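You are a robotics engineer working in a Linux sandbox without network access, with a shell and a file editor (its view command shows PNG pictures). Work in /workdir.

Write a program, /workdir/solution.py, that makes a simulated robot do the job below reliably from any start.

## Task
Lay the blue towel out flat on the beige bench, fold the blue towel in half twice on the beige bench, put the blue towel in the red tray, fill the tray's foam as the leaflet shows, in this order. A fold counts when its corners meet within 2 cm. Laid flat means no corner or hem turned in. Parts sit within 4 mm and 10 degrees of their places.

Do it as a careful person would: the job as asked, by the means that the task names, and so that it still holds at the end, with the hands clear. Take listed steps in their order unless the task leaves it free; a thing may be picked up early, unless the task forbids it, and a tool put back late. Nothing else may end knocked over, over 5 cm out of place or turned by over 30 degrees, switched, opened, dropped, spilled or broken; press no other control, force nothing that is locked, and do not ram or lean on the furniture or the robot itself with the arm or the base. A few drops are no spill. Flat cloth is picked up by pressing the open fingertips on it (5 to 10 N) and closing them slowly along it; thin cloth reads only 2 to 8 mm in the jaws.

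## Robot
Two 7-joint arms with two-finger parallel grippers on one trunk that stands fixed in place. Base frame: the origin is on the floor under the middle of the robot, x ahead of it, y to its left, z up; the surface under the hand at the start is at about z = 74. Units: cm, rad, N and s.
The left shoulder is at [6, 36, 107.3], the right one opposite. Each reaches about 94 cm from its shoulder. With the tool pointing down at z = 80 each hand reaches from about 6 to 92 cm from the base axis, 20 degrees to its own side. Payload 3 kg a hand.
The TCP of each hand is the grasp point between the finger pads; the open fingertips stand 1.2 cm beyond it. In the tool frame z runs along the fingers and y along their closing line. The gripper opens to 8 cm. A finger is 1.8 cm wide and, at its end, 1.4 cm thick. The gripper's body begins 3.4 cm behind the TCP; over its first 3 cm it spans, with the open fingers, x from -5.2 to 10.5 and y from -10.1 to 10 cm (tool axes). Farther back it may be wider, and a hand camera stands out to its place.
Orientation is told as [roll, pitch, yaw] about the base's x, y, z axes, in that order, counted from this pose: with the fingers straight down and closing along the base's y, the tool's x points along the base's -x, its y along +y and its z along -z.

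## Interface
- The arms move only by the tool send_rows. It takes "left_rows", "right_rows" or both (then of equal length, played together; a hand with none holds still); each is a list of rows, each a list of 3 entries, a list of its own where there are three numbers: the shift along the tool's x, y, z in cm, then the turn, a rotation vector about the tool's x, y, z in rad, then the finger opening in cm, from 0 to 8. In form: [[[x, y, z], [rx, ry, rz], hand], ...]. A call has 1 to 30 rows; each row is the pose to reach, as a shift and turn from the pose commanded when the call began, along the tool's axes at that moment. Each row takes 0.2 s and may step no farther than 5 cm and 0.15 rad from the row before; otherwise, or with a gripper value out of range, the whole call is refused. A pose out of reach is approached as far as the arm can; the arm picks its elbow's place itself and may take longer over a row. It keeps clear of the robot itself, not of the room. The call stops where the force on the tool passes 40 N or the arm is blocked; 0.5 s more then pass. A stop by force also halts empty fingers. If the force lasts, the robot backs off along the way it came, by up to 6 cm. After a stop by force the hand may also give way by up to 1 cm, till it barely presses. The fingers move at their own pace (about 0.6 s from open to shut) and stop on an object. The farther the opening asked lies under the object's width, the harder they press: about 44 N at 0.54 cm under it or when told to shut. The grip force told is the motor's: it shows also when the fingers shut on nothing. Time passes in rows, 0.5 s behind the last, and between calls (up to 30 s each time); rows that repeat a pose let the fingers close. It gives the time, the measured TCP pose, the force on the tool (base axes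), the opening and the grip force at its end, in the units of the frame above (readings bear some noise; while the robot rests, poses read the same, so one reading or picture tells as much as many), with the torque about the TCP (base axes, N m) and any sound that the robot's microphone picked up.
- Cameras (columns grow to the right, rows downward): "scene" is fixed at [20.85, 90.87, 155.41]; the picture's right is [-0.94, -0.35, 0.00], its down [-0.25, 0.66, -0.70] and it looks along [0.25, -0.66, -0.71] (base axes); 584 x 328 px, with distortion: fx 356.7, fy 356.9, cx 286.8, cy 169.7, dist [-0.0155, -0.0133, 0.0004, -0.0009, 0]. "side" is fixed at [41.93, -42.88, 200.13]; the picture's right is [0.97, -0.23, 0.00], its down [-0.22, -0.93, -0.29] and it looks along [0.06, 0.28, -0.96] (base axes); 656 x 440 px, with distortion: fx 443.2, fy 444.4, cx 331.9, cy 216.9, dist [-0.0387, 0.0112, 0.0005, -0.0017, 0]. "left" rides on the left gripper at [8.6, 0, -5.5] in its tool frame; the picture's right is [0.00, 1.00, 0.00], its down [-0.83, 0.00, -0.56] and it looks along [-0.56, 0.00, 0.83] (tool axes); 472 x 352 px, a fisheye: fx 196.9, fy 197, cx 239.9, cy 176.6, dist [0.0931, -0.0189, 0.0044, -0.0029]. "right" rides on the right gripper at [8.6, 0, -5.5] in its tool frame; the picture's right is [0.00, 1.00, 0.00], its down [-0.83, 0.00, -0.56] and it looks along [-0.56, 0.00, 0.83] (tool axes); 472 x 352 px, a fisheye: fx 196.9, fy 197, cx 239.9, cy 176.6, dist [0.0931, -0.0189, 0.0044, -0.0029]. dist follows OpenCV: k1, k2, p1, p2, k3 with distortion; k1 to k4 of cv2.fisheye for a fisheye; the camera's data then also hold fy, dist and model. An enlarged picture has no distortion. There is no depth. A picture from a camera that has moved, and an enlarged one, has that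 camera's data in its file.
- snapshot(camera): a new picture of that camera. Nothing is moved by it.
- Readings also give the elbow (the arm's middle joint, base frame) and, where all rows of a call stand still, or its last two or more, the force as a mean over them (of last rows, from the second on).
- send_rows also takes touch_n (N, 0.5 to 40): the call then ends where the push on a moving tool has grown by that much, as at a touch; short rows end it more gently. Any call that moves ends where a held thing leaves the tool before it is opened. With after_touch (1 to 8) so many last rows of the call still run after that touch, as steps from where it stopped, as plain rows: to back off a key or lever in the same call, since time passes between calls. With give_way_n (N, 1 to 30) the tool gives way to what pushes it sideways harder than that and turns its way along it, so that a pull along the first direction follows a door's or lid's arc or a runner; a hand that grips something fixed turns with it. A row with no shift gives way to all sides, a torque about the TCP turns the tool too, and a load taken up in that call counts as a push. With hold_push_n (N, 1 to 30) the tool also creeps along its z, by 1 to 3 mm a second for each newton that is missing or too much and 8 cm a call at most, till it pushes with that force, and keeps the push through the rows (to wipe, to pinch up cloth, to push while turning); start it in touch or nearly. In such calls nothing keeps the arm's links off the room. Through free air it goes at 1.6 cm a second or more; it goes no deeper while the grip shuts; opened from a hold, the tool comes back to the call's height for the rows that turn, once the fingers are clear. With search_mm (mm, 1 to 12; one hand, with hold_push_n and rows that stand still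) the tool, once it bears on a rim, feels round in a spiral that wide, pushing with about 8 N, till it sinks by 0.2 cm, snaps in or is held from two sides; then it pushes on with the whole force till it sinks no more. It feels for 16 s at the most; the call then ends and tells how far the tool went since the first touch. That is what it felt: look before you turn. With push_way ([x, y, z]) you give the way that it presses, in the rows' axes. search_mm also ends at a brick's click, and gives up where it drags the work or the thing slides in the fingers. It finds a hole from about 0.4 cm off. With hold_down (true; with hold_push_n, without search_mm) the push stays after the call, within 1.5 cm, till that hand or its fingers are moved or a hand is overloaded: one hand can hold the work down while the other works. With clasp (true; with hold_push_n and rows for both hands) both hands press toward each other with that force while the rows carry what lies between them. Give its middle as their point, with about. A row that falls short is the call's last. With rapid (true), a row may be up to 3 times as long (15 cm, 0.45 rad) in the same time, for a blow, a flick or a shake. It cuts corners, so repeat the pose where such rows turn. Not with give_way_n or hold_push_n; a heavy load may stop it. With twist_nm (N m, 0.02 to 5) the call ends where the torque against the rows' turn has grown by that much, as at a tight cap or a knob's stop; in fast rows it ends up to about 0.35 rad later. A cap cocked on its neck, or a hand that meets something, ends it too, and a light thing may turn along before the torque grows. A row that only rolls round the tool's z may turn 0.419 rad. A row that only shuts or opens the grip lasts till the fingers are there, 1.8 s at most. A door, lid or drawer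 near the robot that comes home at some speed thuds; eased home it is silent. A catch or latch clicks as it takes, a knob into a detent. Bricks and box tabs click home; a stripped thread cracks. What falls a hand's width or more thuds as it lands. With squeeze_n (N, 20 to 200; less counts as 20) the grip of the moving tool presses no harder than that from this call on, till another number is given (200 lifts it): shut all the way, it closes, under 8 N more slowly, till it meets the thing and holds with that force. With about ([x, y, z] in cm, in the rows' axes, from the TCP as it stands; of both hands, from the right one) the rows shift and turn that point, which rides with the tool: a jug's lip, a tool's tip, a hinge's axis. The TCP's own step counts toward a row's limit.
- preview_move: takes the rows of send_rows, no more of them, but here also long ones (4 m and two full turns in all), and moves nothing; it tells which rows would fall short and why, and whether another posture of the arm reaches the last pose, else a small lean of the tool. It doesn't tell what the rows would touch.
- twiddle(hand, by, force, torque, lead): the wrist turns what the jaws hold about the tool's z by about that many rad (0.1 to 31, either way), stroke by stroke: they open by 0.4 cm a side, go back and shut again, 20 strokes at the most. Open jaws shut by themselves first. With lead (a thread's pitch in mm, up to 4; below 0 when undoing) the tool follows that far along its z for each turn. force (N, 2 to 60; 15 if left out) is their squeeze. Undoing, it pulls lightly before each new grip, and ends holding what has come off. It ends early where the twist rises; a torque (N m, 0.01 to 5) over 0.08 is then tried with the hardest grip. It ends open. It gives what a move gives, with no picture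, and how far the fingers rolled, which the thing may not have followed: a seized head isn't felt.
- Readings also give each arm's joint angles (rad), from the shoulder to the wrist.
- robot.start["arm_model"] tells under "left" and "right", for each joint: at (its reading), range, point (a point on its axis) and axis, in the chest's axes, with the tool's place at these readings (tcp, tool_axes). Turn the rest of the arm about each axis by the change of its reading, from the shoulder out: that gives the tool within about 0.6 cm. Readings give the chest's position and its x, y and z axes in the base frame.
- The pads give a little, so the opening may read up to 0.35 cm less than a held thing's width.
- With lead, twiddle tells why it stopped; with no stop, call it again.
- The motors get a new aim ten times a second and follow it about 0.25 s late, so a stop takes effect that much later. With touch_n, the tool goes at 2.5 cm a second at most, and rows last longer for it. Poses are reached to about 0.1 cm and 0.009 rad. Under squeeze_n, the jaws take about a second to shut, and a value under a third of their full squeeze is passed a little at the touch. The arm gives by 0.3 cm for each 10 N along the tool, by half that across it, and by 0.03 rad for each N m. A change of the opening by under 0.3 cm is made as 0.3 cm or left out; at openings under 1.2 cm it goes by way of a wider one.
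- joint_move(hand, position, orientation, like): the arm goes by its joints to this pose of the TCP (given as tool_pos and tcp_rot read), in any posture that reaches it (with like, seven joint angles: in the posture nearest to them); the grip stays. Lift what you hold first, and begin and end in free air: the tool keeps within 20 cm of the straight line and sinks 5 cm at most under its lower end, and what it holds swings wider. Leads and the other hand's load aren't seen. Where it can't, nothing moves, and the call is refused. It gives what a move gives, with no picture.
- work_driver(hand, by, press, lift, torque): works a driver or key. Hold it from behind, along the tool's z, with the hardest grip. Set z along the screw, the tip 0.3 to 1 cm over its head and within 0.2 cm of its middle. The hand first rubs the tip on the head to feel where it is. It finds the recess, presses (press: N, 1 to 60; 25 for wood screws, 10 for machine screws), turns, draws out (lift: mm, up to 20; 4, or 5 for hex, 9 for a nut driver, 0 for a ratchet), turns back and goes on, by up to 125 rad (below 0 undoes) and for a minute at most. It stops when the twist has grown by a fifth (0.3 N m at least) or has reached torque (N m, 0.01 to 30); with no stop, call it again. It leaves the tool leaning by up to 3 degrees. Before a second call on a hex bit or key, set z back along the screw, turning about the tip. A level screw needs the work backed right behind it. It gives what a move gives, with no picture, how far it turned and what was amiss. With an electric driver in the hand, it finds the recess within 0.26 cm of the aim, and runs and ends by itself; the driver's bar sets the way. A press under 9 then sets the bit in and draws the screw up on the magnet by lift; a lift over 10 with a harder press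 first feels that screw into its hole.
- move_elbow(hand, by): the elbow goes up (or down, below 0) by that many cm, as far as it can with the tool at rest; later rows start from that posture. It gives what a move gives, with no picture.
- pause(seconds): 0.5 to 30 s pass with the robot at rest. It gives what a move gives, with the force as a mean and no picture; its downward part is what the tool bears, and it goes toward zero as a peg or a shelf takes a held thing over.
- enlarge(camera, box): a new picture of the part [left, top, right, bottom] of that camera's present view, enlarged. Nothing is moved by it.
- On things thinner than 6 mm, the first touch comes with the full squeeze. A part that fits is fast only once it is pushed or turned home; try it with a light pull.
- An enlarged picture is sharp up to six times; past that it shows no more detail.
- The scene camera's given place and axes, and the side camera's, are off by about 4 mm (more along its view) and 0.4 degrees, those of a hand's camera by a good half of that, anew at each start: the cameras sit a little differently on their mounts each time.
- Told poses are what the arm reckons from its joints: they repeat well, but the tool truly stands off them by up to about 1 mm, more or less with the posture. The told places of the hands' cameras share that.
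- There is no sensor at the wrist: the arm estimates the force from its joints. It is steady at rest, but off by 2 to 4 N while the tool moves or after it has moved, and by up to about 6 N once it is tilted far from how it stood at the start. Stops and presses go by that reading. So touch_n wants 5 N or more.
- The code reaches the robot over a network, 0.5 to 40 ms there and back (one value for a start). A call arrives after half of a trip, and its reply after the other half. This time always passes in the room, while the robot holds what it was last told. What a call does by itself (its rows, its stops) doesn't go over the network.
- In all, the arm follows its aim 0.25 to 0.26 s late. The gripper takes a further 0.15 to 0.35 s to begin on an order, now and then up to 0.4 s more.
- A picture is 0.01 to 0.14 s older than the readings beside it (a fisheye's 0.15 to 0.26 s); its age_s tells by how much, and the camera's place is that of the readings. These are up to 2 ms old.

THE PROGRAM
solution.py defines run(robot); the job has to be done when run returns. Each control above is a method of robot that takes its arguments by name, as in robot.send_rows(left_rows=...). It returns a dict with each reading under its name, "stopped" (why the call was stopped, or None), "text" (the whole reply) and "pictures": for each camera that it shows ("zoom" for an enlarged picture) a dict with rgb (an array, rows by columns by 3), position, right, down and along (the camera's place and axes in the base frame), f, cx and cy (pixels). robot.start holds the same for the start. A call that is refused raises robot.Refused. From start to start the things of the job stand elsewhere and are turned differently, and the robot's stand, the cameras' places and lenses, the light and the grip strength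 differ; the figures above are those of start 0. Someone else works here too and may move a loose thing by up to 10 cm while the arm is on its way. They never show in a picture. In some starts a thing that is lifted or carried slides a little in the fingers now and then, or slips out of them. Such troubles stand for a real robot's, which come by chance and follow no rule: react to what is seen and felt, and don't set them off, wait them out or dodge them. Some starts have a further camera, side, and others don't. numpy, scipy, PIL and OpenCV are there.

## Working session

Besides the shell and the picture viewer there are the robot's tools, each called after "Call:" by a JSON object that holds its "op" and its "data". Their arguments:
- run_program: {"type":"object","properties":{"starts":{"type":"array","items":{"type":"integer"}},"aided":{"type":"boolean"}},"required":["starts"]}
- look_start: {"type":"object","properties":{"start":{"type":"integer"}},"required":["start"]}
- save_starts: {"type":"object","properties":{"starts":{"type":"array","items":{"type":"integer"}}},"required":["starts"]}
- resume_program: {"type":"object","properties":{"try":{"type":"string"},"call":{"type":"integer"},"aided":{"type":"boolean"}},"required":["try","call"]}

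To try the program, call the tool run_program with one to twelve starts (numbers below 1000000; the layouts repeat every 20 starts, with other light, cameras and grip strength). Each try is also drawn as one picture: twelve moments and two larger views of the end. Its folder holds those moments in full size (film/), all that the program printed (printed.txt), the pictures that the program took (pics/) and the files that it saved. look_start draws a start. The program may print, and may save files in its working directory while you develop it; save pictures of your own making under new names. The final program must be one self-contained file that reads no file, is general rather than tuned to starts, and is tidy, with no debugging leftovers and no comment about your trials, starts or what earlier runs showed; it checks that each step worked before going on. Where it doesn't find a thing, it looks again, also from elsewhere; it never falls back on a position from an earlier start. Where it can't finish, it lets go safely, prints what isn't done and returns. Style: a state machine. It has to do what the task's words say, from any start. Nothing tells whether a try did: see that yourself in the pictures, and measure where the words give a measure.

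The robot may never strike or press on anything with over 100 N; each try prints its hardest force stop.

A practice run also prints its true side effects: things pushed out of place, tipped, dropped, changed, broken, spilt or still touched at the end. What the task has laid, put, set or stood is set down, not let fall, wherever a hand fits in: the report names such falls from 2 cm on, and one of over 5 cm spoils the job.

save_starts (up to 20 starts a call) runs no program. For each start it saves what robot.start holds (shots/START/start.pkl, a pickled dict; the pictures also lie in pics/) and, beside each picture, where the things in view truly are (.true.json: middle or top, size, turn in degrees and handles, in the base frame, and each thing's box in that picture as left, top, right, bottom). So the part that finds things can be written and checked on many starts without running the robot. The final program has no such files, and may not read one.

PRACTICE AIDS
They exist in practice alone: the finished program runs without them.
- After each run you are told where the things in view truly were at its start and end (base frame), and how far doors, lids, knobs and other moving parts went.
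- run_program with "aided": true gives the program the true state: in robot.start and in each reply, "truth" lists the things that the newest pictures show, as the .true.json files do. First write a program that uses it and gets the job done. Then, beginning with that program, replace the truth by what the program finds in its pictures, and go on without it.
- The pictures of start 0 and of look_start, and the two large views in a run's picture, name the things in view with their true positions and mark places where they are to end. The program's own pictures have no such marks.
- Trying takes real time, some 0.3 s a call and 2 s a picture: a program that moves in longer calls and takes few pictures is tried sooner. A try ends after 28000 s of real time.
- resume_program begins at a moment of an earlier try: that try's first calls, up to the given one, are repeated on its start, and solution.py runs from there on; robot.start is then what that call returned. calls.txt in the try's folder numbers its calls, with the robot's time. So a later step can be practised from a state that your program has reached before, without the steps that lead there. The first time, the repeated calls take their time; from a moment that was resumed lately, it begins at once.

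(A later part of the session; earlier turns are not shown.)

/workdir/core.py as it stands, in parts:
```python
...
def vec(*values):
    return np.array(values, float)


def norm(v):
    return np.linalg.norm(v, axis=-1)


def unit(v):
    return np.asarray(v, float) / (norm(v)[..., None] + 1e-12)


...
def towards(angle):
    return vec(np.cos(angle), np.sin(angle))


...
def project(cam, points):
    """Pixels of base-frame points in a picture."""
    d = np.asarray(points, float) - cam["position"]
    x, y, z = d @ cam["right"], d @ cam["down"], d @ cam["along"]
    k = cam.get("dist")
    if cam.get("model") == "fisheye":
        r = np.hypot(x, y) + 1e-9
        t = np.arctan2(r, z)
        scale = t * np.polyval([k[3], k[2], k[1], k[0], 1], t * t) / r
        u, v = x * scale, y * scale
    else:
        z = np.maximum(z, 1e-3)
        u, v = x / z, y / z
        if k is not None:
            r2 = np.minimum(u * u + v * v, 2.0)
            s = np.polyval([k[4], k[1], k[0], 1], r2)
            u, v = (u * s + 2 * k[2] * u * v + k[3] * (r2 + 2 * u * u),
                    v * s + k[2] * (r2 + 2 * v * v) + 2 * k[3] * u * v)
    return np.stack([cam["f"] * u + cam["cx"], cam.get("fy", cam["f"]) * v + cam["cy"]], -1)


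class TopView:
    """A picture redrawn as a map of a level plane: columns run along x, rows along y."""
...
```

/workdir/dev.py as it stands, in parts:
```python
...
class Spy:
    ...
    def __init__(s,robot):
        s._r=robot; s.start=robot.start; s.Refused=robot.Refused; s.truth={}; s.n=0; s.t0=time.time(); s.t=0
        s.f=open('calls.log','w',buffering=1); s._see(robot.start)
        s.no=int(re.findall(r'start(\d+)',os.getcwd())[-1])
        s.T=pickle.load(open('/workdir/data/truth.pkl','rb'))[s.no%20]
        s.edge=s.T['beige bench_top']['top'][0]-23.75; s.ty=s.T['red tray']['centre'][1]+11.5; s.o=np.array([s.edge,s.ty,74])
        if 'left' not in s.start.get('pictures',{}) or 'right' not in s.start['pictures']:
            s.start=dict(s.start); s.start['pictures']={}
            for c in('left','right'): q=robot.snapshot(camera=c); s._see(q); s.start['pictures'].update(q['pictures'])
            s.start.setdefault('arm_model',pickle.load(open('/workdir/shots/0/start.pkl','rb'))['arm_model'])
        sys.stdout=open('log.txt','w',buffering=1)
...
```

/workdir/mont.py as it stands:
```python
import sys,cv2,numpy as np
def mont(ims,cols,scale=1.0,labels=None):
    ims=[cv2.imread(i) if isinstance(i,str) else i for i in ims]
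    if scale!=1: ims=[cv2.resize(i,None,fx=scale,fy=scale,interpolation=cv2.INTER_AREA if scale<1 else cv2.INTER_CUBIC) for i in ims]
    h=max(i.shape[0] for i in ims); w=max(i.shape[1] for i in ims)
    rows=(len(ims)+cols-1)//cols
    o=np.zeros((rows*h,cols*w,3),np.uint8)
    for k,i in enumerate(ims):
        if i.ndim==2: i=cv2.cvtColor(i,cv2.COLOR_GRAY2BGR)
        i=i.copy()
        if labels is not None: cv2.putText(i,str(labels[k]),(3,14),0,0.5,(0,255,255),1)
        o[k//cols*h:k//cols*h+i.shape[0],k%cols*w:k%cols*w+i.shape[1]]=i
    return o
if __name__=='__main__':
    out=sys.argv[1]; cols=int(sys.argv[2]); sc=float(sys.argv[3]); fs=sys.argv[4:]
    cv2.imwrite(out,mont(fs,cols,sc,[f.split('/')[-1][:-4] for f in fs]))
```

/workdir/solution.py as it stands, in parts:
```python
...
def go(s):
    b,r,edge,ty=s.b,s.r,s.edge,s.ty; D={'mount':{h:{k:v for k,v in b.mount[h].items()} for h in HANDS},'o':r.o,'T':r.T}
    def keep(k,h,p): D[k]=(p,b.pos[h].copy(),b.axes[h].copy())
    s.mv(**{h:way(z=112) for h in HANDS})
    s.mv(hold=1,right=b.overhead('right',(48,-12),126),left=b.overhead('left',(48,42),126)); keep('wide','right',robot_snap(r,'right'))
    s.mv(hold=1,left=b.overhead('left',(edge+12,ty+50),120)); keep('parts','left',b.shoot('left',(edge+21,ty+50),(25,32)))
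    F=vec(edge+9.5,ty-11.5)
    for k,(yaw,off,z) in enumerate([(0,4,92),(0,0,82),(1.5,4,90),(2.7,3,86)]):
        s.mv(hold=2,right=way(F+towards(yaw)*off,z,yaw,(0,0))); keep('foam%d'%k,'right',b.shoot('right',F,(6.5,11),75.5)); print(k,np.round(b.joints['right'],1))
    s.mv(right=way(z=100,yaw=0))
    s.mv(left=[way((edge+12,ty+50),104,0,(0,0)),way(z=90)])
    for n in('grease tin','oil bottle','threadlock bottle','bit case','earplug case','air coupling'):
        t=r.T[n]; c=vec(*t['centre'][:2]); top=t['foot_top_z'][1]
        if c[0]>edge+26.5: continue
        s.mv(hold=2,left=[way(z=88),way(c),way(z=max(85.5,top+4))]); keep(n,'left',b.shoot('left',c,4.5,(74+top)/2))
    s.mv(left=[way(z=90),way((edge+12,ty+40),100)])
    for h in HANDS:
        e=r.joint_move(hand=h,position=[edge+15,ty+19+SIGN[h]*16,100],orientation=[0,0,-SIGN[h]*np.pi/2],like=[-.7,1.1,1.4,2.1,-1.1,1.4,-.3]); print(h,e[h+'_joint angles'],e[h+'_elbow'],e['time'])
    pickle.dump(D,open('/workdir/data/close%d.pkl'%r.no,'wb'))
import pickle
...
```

View /workdir/tmp/a.png

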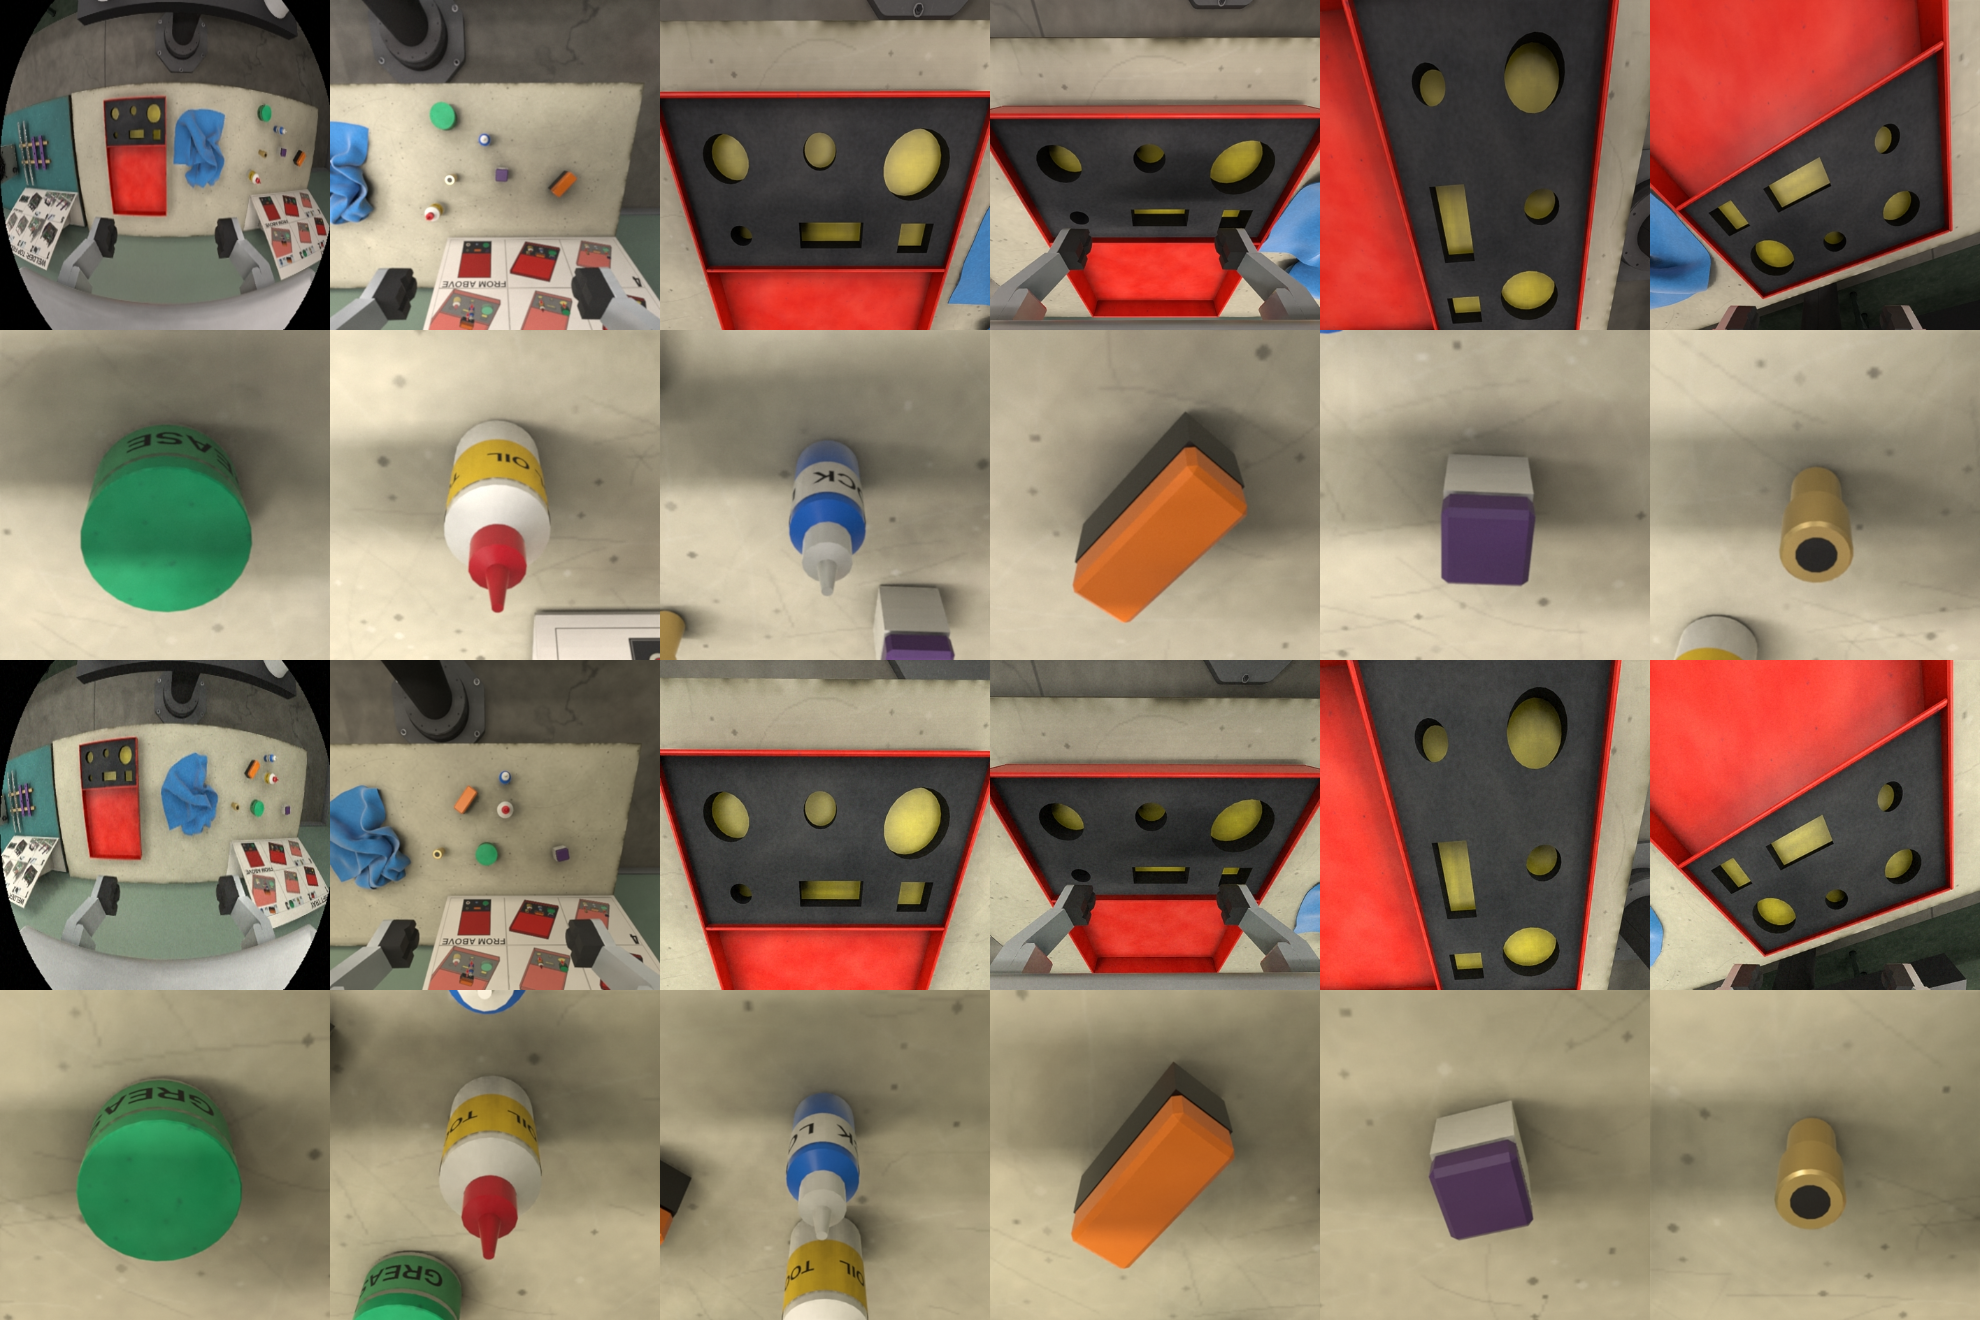

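```bash
cd /workdir && cat > t_foam.py <<'E'
from core import *
import pickle
from scipy.optimize import least_squares
np.set_printoptions(precision=3,suppress=True,linewidth=200)
def rays(cam,px): return cam['along']+((px[:,:1]-cam['cx'])*cam['right']+(px[:,1:]-cam['cy'])*cam['down'])/cam['f']
def sd(q,h,round_):
    if round_: return norm(q)-h[0]
    a=np.abs(q)-h; return norm(np.maximum(a,0))+np.minimum(a.max(-1),0)
G0=np.array([[-13.5,-7,1.7,1.7],[-13.5,0,1.25,1.25],[-13,7,2.6,2.6],[-7.6,-7,1.,1.],[-7.6,0,1.2,2.8],[-7.5,7,1.4,1.4]]); RO=[1,1,1,1,0,0]
def edges(cam,c,G):
    rgb=cv2.GaussianBlur(cam['rgb'].astype(np.float32),(0,0),.8); y=rgb[...,:2].min(-1)-rgb[...,2]; out=[]
    v,u=np.indices(y.shape); R=rays(cam,np.stack([u.ravel(),v.ravel()],1)); q=(cam['position']+R*((76-cam['position'][2])/R[:,2:]))[:,:2].reshape(*y.shape,2)
    for k,g in enumerate(G):
        m=sd(q-c-g[:2],g[2:],RO[k])<.8; z=y[m&(y>12)]
        if len(z)<150: continue
        cs=cv2.findContours((m&(y>.45*np.median(z))).astype(np.uint8),0,1)[0]; p=max(cs,key=cv2.contourArea)[::2,0].astype(float); p=p[(p>1).all(1)&(p<470).all(1)]
        out.append((k,rays(cam,p)))
    return out
data=[]
for n in(22,44,66,89,111,137):
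    d=pickle.load(open('data/close%d.pkl'%n,'rb')); c=vec(*d['T']['red tray']['centre'][:2])
    data.append((c,[(d['foam%d'%k],edges(d['foam%d'%k][0],c,G0)) for k in range(4)]))
def res(x,views,G,zt,zf):
    out=[]; c,s=np.cos(x[2]),np.sin(x[2]); M=np.array([[c,-s],[s,c]])
    for (cam,pos,ax),E in views:
        o=cam['position']+ax@x[3:6]; Rm=Rotation.from_rotvec(ax@x[6:9]).as_matrix()
        for k,R in E:
            R=R@Rm.T; out.append(np.maximum(*[sd(((o+R*((z-o[2])/R[:,2:]))[:,:2]-x[:2])@M-G[k,:2],G[k,2:],RO[k]) for z in(zt,zf)]))
    return np.concatenate(out)
def un(X):
    G=X[:24].reshape(6,4); return G,X[24],X[25],X[26:].reshape(-1,9)
def f(X):
    G,zt,zf,xs=un(X); r=[]
    for x,(c,v) in zip(xs,data): r+=[res(x,v,G,zt,zf),x[3:6]/.15*.1,x[6:9]/.003*.1,(x[:2]-c)/.1*.1,x[2:3]*100]
    return np.concatenate(r+[(G[:4,2]-G[:4,3])])
X=np.r_[G0.ravel(),76.2,74.5,np.concatenate([np.r_[c,np.zeros(7)] for c,_ in data])]
s=least_squares(f,X,loss='soft_l1',f_scale=.03,x_scale='jac',max_nfev=25); G,zt,zf,xs=un(s.x); print(G,zt,zf,np.median(np.abs(s.fun)))
for x,(c,v) in zip(xs,data): print(x-np.r_[c,np.zeros(7)])
E
time python3 t_foam.py
```

```text
[[-13.511  -7.485   1.668   1.668]
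 [-14.009  -0.364   1.221   1.221]
 [-13.021   7.003   2.45    2.45 ]
 [ -7.52   -7.499   0.931   0.931]
 [ -7.511   0.531   1.193   2.761]
 [ -7.208   8.005   1.39    1.382]] 76.26096610372186 74.50445247532127 0.01923018117175357
[ 0.066  0.097  0.     0.13   0.174 -0.091 -0.001  0.004  0.   ]
[ 0.001  0.029 -0.     0.122 -0.167  0.002 -0.001 -0.005 -0.002]
[ 0.025  0.004  0.     0.259 -0.294 -0.202 -0.002 -0.002  0.001]
[-0.003 -0.01  -0.002  0.179 -0.096 -0.291 -0.006 -0.001  0.   ]
[-0.025 -0.03  -0.     0.083 -0.186 -0.015 -0.002 -0.001 -0.   ]
[-0.046 -0.038  0.    -0.24  -0.174  0.404  0.001 -0.002 -0.007]
real	0m16.127s
user	0m19.576s
sys	0m0.524s
```

```bash
cd /workdir && cat > t_col.py <<'E'
from core import *
import pickle
np.set_printoptions(precision=2,suppress=True,linewidth=200)
T=pickle.load(open('data/truth.pkl','rb'))
def px(cam,p):
    u,v=np.round(project(cam,p)).astype(int); 
    if not(1<u<470 and 1<v<470): return None
    return cv2.GaussianBlur(cam['rgb'].astype(np.float32),(0,0),.8)[v,u]
S={}
pics=[(n,pickle.load(open('data/survey%d.pkl'%n,'rb'))) for n in range(20)]
pics=[(n,d['parts'],d['towel']) for n,d in pics]+[(n%20,pickle.load(open('data/close%d.pkl'%n,'rb'))['parts'][0],None) for n in(22,44,66,89,111,137)]
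for n,cam,tc in pics:
    t=T[n]; e=t['beige bench_top']['top'][0]-23.75; ty=t['red tray']['centre'][1]+11.5
    w=np.median(TopView(cam,(e+14,ty+52),12).rgb.reshape(-1,3),0); S.setdefault('bench',[]).append(np.r_[np.log(w[[0,2]]/w[1]),w[1]])
    def add(k,p,cam=cam,w=w):
        c=px(cam,p)
        if c is not None: c=c/w+.08; S.setdefault(k,[]).append(np.r_[np.log(c[[0,2]]/c[1]),c.mean()])
    for k,z,r in(('grease tin',77.6,0),('oil bottle',81.4,0),('threadlock bottle',79,.9),('bit case',78.2,0),('earplug case',78,0),('air coupling',78.2,0),('air coupling',77,.95),('oil bottle',77.5,1.6)):
        c=vec(*t[k]['centre'][:2]); add(k+str(z),[*(c+unit(cam['position'][:2]-c)*r),z])
    add('leaflet',[t['leaflet']['centre'][0]-6.6,t['leaflet']['centre'][1],75.3]); add('floor',[e-4,ty+60,74])
    if tc:
        w=np.median(TopView(tc,(e+3,ty+20),(2,12)).rgb.reshape(-1,3),0); add('towel',t['blue towel']['centre'],tc,w); add('tray',[e+27,ty-3,76],tc,w)
for k,v in S.items(): print(k.ljust(22),len(v),*np.percentile(v,[8,50,92],axis=0))
E
python3 t_col.py
```

```text
bench                  26 [ -0.04  -0.19 114.01] [  0.02  -0.15 131.91] [  0.07  -0.08 163.95]
grease tin77.6         26 [-1.24 -0.27  0.69] [-1.05 -0.24  0.81] [-0.81 -0.19  0.94]
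oil bottle81.4         26 [0.94 0.11 0.5 ] [1.16 0.2  0.55] [1.32 0.24 0.81]
threadlock bottle79    26 [-0.79  0.17  0.61] [-0.44  0.56  0.76] [-0.06  0.71  1.11]
bit case78.2           26 [ 0.42 -0.86  0.74] [ 0.54 -0.61  0.97] [ 0.61 -0.28  1.19]
earplug case78         26 [0.13 0.42 0.61] [0.18 0.5  0.76] [0.27 0.6  0.89]
air coupling78.2       25 [-0.02 -0.19  0.36] [0.01 0.05 0.57] [0.1  0.1  0.82]
air coupling77         26 [ 0.06 -0.38  0.71] [ 0.11 -0.3   0.76] [ 0.13 -0.13  0.84]
oil bottle77.5         26 [-0.01 -0.81  0.53] [ 0.11 -0.53  0.75] [0.16 0.09 1.43]
leaflet                26 [-0.01  0.06  0.78] [0.   0.07 1.2 ] [0.13 0.09 1.35]
floor                  26 [-0.02  0.03  0.54] [-0.    0.05  0.6 ] [0.01 0.06 0.67]
towel                  20 [ nan  nan 0.54] [nan nan nan] [nan nan nan]
tray                   1 [1.13 0.01 0.65] [1.13 0.01 0.65] [1.13 0.01 0.65]/workdir/t_col.py:17: RuntimeWarning: divide by zero encountered in divide
  if c is not None: c=c/w+.08; S.setdefault(k,[]).append(np.r_[np.log(c[[0,2]]/c[1]),c.mean()])
/workdir/t_col.py:17: RuntimeWarning: invalid value encountered in divide
  if c is not None: c=c/w+.08; S.setdefault(k,[]).append(np.r_[np.log(c[[0,2]]/c[1]),c.mean()])
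numpy/lib/_function_base_impl.py:4671: RuntimeWarning: invalid value encountered in subtract
  diff_b_a = subtract(b, a)
```

```bash
cd /workdir && cat >> core.py <<'E'


def tint(rgb, paper):
    """Redness and blueness of each pixel against green, as seen beside the bench's own colour."""
    c = np.log(rgb / paper + 0.08)
    return c[..., 0] - c[..., 1], c[..., 2] - c[..., 1]


def turned(*profile):
    """Points on a body of revolution, from (height, radius) pairs."""
    return np.array([[*(r * towards(a)), z] for z, r in profile for a in np.arange(32) * np.pi / 16])


def boxed(*profile):
    """Points on a block with clipped corners, from (height, half length, half width)."""
    return np.array([[i * (a - c), j * (b - 0.15 + c), z] for z, a, b in profile
                     for i in (-1, 1) for j in (-1, 1) for c in (0, 0.15)])


COMPASS = np.array([towards(a) for a in np.arange(24) * np.pi / 12]).T
E
cat > t_part.py <<'E'
from core import *
import pickle
from scipy.optimize import least_squares
np.set_printoptions(precision=2,suppress=True,linewidth=200)
COL={'grease tin':lambda u,v:(u<-.45)&(v<.05),'oil bottle':lambda u,v:(u>.6)&(v>-.15),'threadlock bottle':lambda u,v:(u<-.25)&(v>.35),
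'bit case':lambda u,v:(u>.3)&(v<-.25),'earplug case':lambda u,v:(u>0)&(u<.5)&(v>.3),'air coupling':lambda u,v:(u>.05)&(u<.3)&(v<-.2)}
MOD={'grease tin':(lambda p:turned((p[0],p[1]),(3.6,p[2])),[0,2.35,2.45]),
'oil bottle':(lambda p:turned((p[0],p[1]),(p[2],p[1]),(8.6,p[3])),[6.2,.75,7.3,.1]),
'threadlock bottle':(lambda p:turned((p[0],p[1]),(p[2],p[1])),[0,1.15,4.4]),
'bit case':(lambda p:boxed((p[0],p[1],p[2]),(4.05,p[1],p[2]),(4.2,p[1]-.15,p[2]-.15)),[3.3,2.7,1.1]),
'earplug case':(lambda p:boxed((p[0],p[1],p[1]),(3.85,p[1],p[1]),(4,p[1]-.15,p[1]-.15)),[3.2,1.3]),
'air coupling':(lambda p:turned((0,p[0]),(p[2],p[1]),(4.05,p[1]),(4.2,p[1]-.15)),[.85,1.05,1.9])}
obs=[];ims=[]
for i,n in enumerate((22,44,66,89,111,137)):
    d=pickle.load(open('data/close%d.pkl'%n,'rb'))
    for k in COL:
        if k not in d: ims.append(np.zeros((200,200,3),np.uint8)); continue
        cam,pos,ax=d[k]; rgb=cv2.GaussianBlur(cam['rgb'].astype(np.float32),(0,0),1); paper=np.median(rgb.reshape(-1,3),0)
        m=cv2.morphologyEx(COL[k](*tint(rgb,paper)).astype(np.uint8),cv2.MORPH_OPEN,np.ones((5,5)))
        t=d['T'][k]; L=cv2.connectedComponents(cv2.dilate(m,np.ones((81,81) if k[0]=='t' else (3,3))))[1]*m; c=project(cam,[*t['centre'][:2],t['foot_top_z'][1]-1.5])
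        P=np.argwhere(L)[:,::-1]; l=L[tuple(P[norm(P-c).argmin()][::-1])]; P=np.argwhere(L==l)[:,::-1]
        obs.append((i,k,cam,ax,t,(P@COMPASS).max(0))); im=cam['rgb'][...,::-1].copy(); im[cv2.morphologyEx(m,cv2.MORPH_GRADIENT,np.ones((3,3)))>0]=(255,0,255); ims.append(cv2.resize(im,(200,200)))
from mont import mont; cv2.imwrite('tmp/a.png',mont(ims,12))
ix=np.cumsum([0]+[len(v[1]) for v in MOD.values()]); K=list(MOD)
def f(X,show=0):
    r=[X[ix[-1]:]*.1]
    for i,k,cam,ax,t,h in obs:
        j=K.index(k); P=MOD[k][0](X[ix[j]:ix[j+1]]); P=Rotation.from_rotvec([0,0,np.radians(t['yaw'])]).apply(P)+[*t['centre'][:2],74]
        c=dict(cam); c['position']=cam['position']+ax@X[ix[-1]+3*i:][:3]; e=((project(c,P)@COMPASS).max(0)-h)*norm(P.mean(0)-c['position'])/cam['f']; r.append(e)
        if show: print(i,k[:4],'%.2f'%np.abs(e).mean(),COMPASS@e/12,end=' | ')
    return np.concatenate(r)
X=np.r_[np.concatenate([v[1] for v in MOD.values()]),np.zeros(18)]
s=least_squares(f,X,loss='soft_l1',f_scale=.05)
for j,k in enumerate(K): print(k,s.x[ix[j]:ix[j+1]])
print(s.x[ix[-1]:].reshape(-1,3)); f(s.x,1)
E
python3 t_part.py
```

```text
grease tin [2.9  2.3  2.27]
oil bottle [ 5.98  0.69  7.02 -0.  ]
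threadlock bottle [3.87 1.09 4.14]
bit case [2.74 2.47 0.98]
earplug case [3.11 1.16]
air coupling [0.59 0.99 3.39]
[[-0.65  0.01  1.05]
 [-0.72  0.21  0.87]
 [-0.38 -0.01  0.36]
 [-0.8   0.15  0.66]
 [-0.68  0.05  1.16]
 [-0.63 -0.01  1.01]]
0 grea 0.02 [0.02 0.01] | 0 oil  0.04 [-0.02  0.07] | 0 thre 0.06 [-0.03  0.  ] | 0 bit  0.02 [-0.02 -0.01] | 0 earp 0.02 [ 0.03 -0.02] | 0 air  0.03 [ 0.   -0.02] | 1 grea 0.04 [0.03 0.  ] | 1 oil  0.03 [ 0.05 -0.01] | 1 thre 0.27 [-0.06  0.36] | 1 bit  0.02 [0.   0.01] | 1 earp 0.02 [-0.02  0.01] | 1 air  0.03 [-0.03 -0.02] | 2 grea 0.04 [-0.03 -0.05] | 2 oil  0.02 [0.03 0.01] | 2 thre 0.06 [ 0.03 -0.01] | 2 bit  0.02 [-0.01 -0.  ] | 2 earp 0.04 [-0.03  0.05] | 2 air  0.03 [0.01 0.03] | 3 grea 0.16 [0.06 0.22] | 3 oil  0.02 [ 0. -0.] | 3 thre 0.31 [-0.03  0.5 ] | 3 bit  0.03 [-0.01 -0.  ] | 3 earp 0.03 [-0.03 -0.03] | 3 air  0.03 [ 0.01 -0.03] | 4 oil  0.01 [ 0. -0.] | 4 thre 0.30 [-0.04  0.48] | 4 bit  0.03 [-0.03 -0.  ] | 4 earp 0.01 [0.02 0.  ] | 4 air  0.04 [ 0.02 -0.04] | 5 grea 0.19 [-0.06  0.27] | 5 oil  0.02 [-0.01  0.01] | 5 thre 0.08 [ 0.02 -0.05] | 5 bit  0.02 [-0.01  0.02] | 5 earp 0.03 [ 0.04 -0.01] | 5 air  0.03 [ 0.01 -0.01] | 
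```

View /workdir/tmp/a.png

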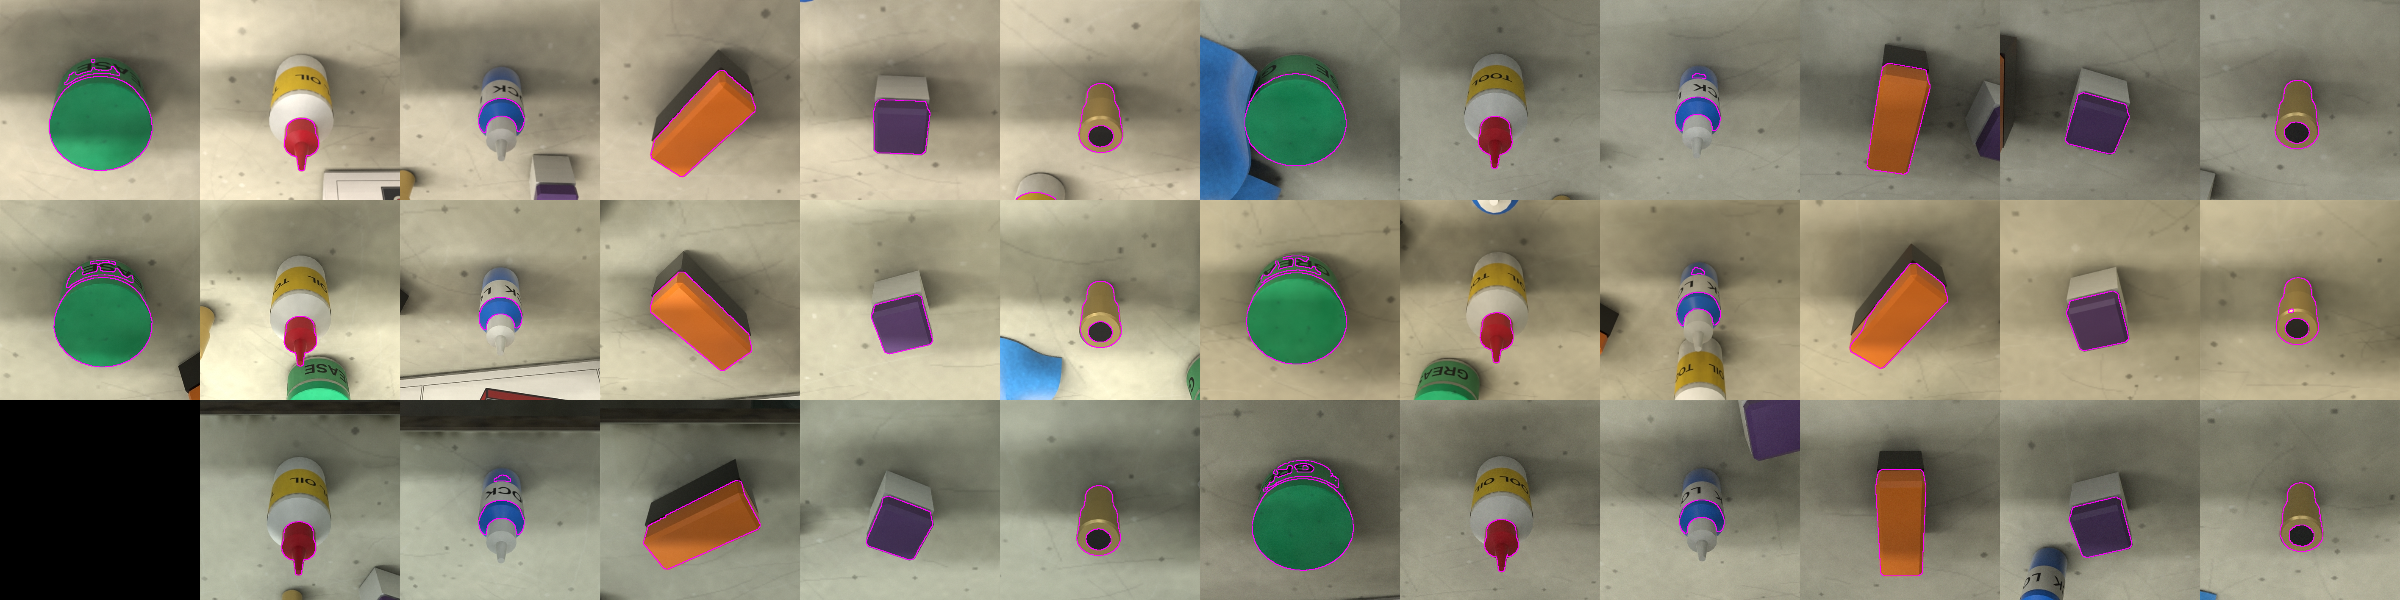

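```bash
cd /workdir && sed -i "s/(u<-.45)&(v<.05)/(u<-.62)\&(v<.05)/; s/(81,81) if k\[0\]=='t' else (3,3)/(1,1)/; s/r=\[X\[ix\[-1\]:\]\*.1\]/r=[X[ix[-1]:]*.1,np.repeat(X[ix[-1]:].reshape(-1,3).mean(0),200)]/; s/(u<-.25)&(v>.35)/(u<-.3)\&(v>.42)/; s/\[0,2.35,2.45\]/[2.8,2.45,2.45]/; s/\[0,1.15,4.4\]/[3.8,1.15,4.4]/" t_part.py && python3 t_part.py
```

```text
grease tin [2.81 2.4  2.38]
oil bottle [5.94 0.74 7.07 0.1 ]
threadlock bottle [3.95 1.15 4.03]
bit case [2.42 2.62 1.03]
earplug case [2.82 1.22]
air coupling [0.78 1.03 2.77]
[[-0.08 -0.01  0.25]
 [-0.09  0.19  0.05]
 [ 0.19 -0.03 -0.45]
 [-0.11  0.14 -0.29]
 [-0.02  0.03  0.3 ]
 [ 0.05 -0.03  0.1 ]]
0 grea 0.05 [0.05 0.05] | 0 oil  0.03 [0.01 0.04] | 0 thre 0.05 [0.01 0.05] | 0 bit  0.02 [-0.   -0.01] | 0 earp 0.04 [ 0.05 -0.02] | 0 air  0.02 [ 0.03 -0.02] | 1 grea 0.08 [0.08 0.06] | 1 oil  0.05 [ 0.08 -0.02] | 1 thre 0.07 [-0.01 -0.07] | 1 bit  0.04 [0.03 0.03] | 1 earp 0.03 [0.01 0.03] | 1 air  0.01 [-0.  0.] | 2 grea 0.03 [-0.01 -0.02] | 2 oil  0.03 [ 0.05 -0.01] | 2 thre 0.06 [0.06 0.03] | 2 bit  0.04 [ 0.02 -0.01] | 2 earp 0.03 [-0.    0.04] | 2 air  0.03 [0.03 0.02] | 3 grea 0.04 [ 0.06 -0.01] | 3 oil  0.02 [ 0.03 -0.01] | 3 thre 0.05 [-0.01  0.05] | 3 bit  0.04 [0.01 0.03] | 3 earp 0.02 [-0. -0.] | 3 air  0.03 [ 0.04 -0.  ] | 4 oil  0.02 [ 0.03 -0.01] | 4 thre 0.05 [0.   0.02] | 4 bit  0.04 [-0.    0.03] | 4 earp 0.04 [0.05 0.03] | 4 air  0.04 [ 0.05 -0.02] | 5 grea 0.03 [-0.03 -0.02] | 5 oil  0.01 [ 0.02 -0.  ] | 5 thre 0.05 [0.05 0.01] | 5 bit  0.04 [0.01 0.06] | 5 earp 0.05 [0.07 0.01] | 5 air  0.03 [0.03 0.01] | 
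```

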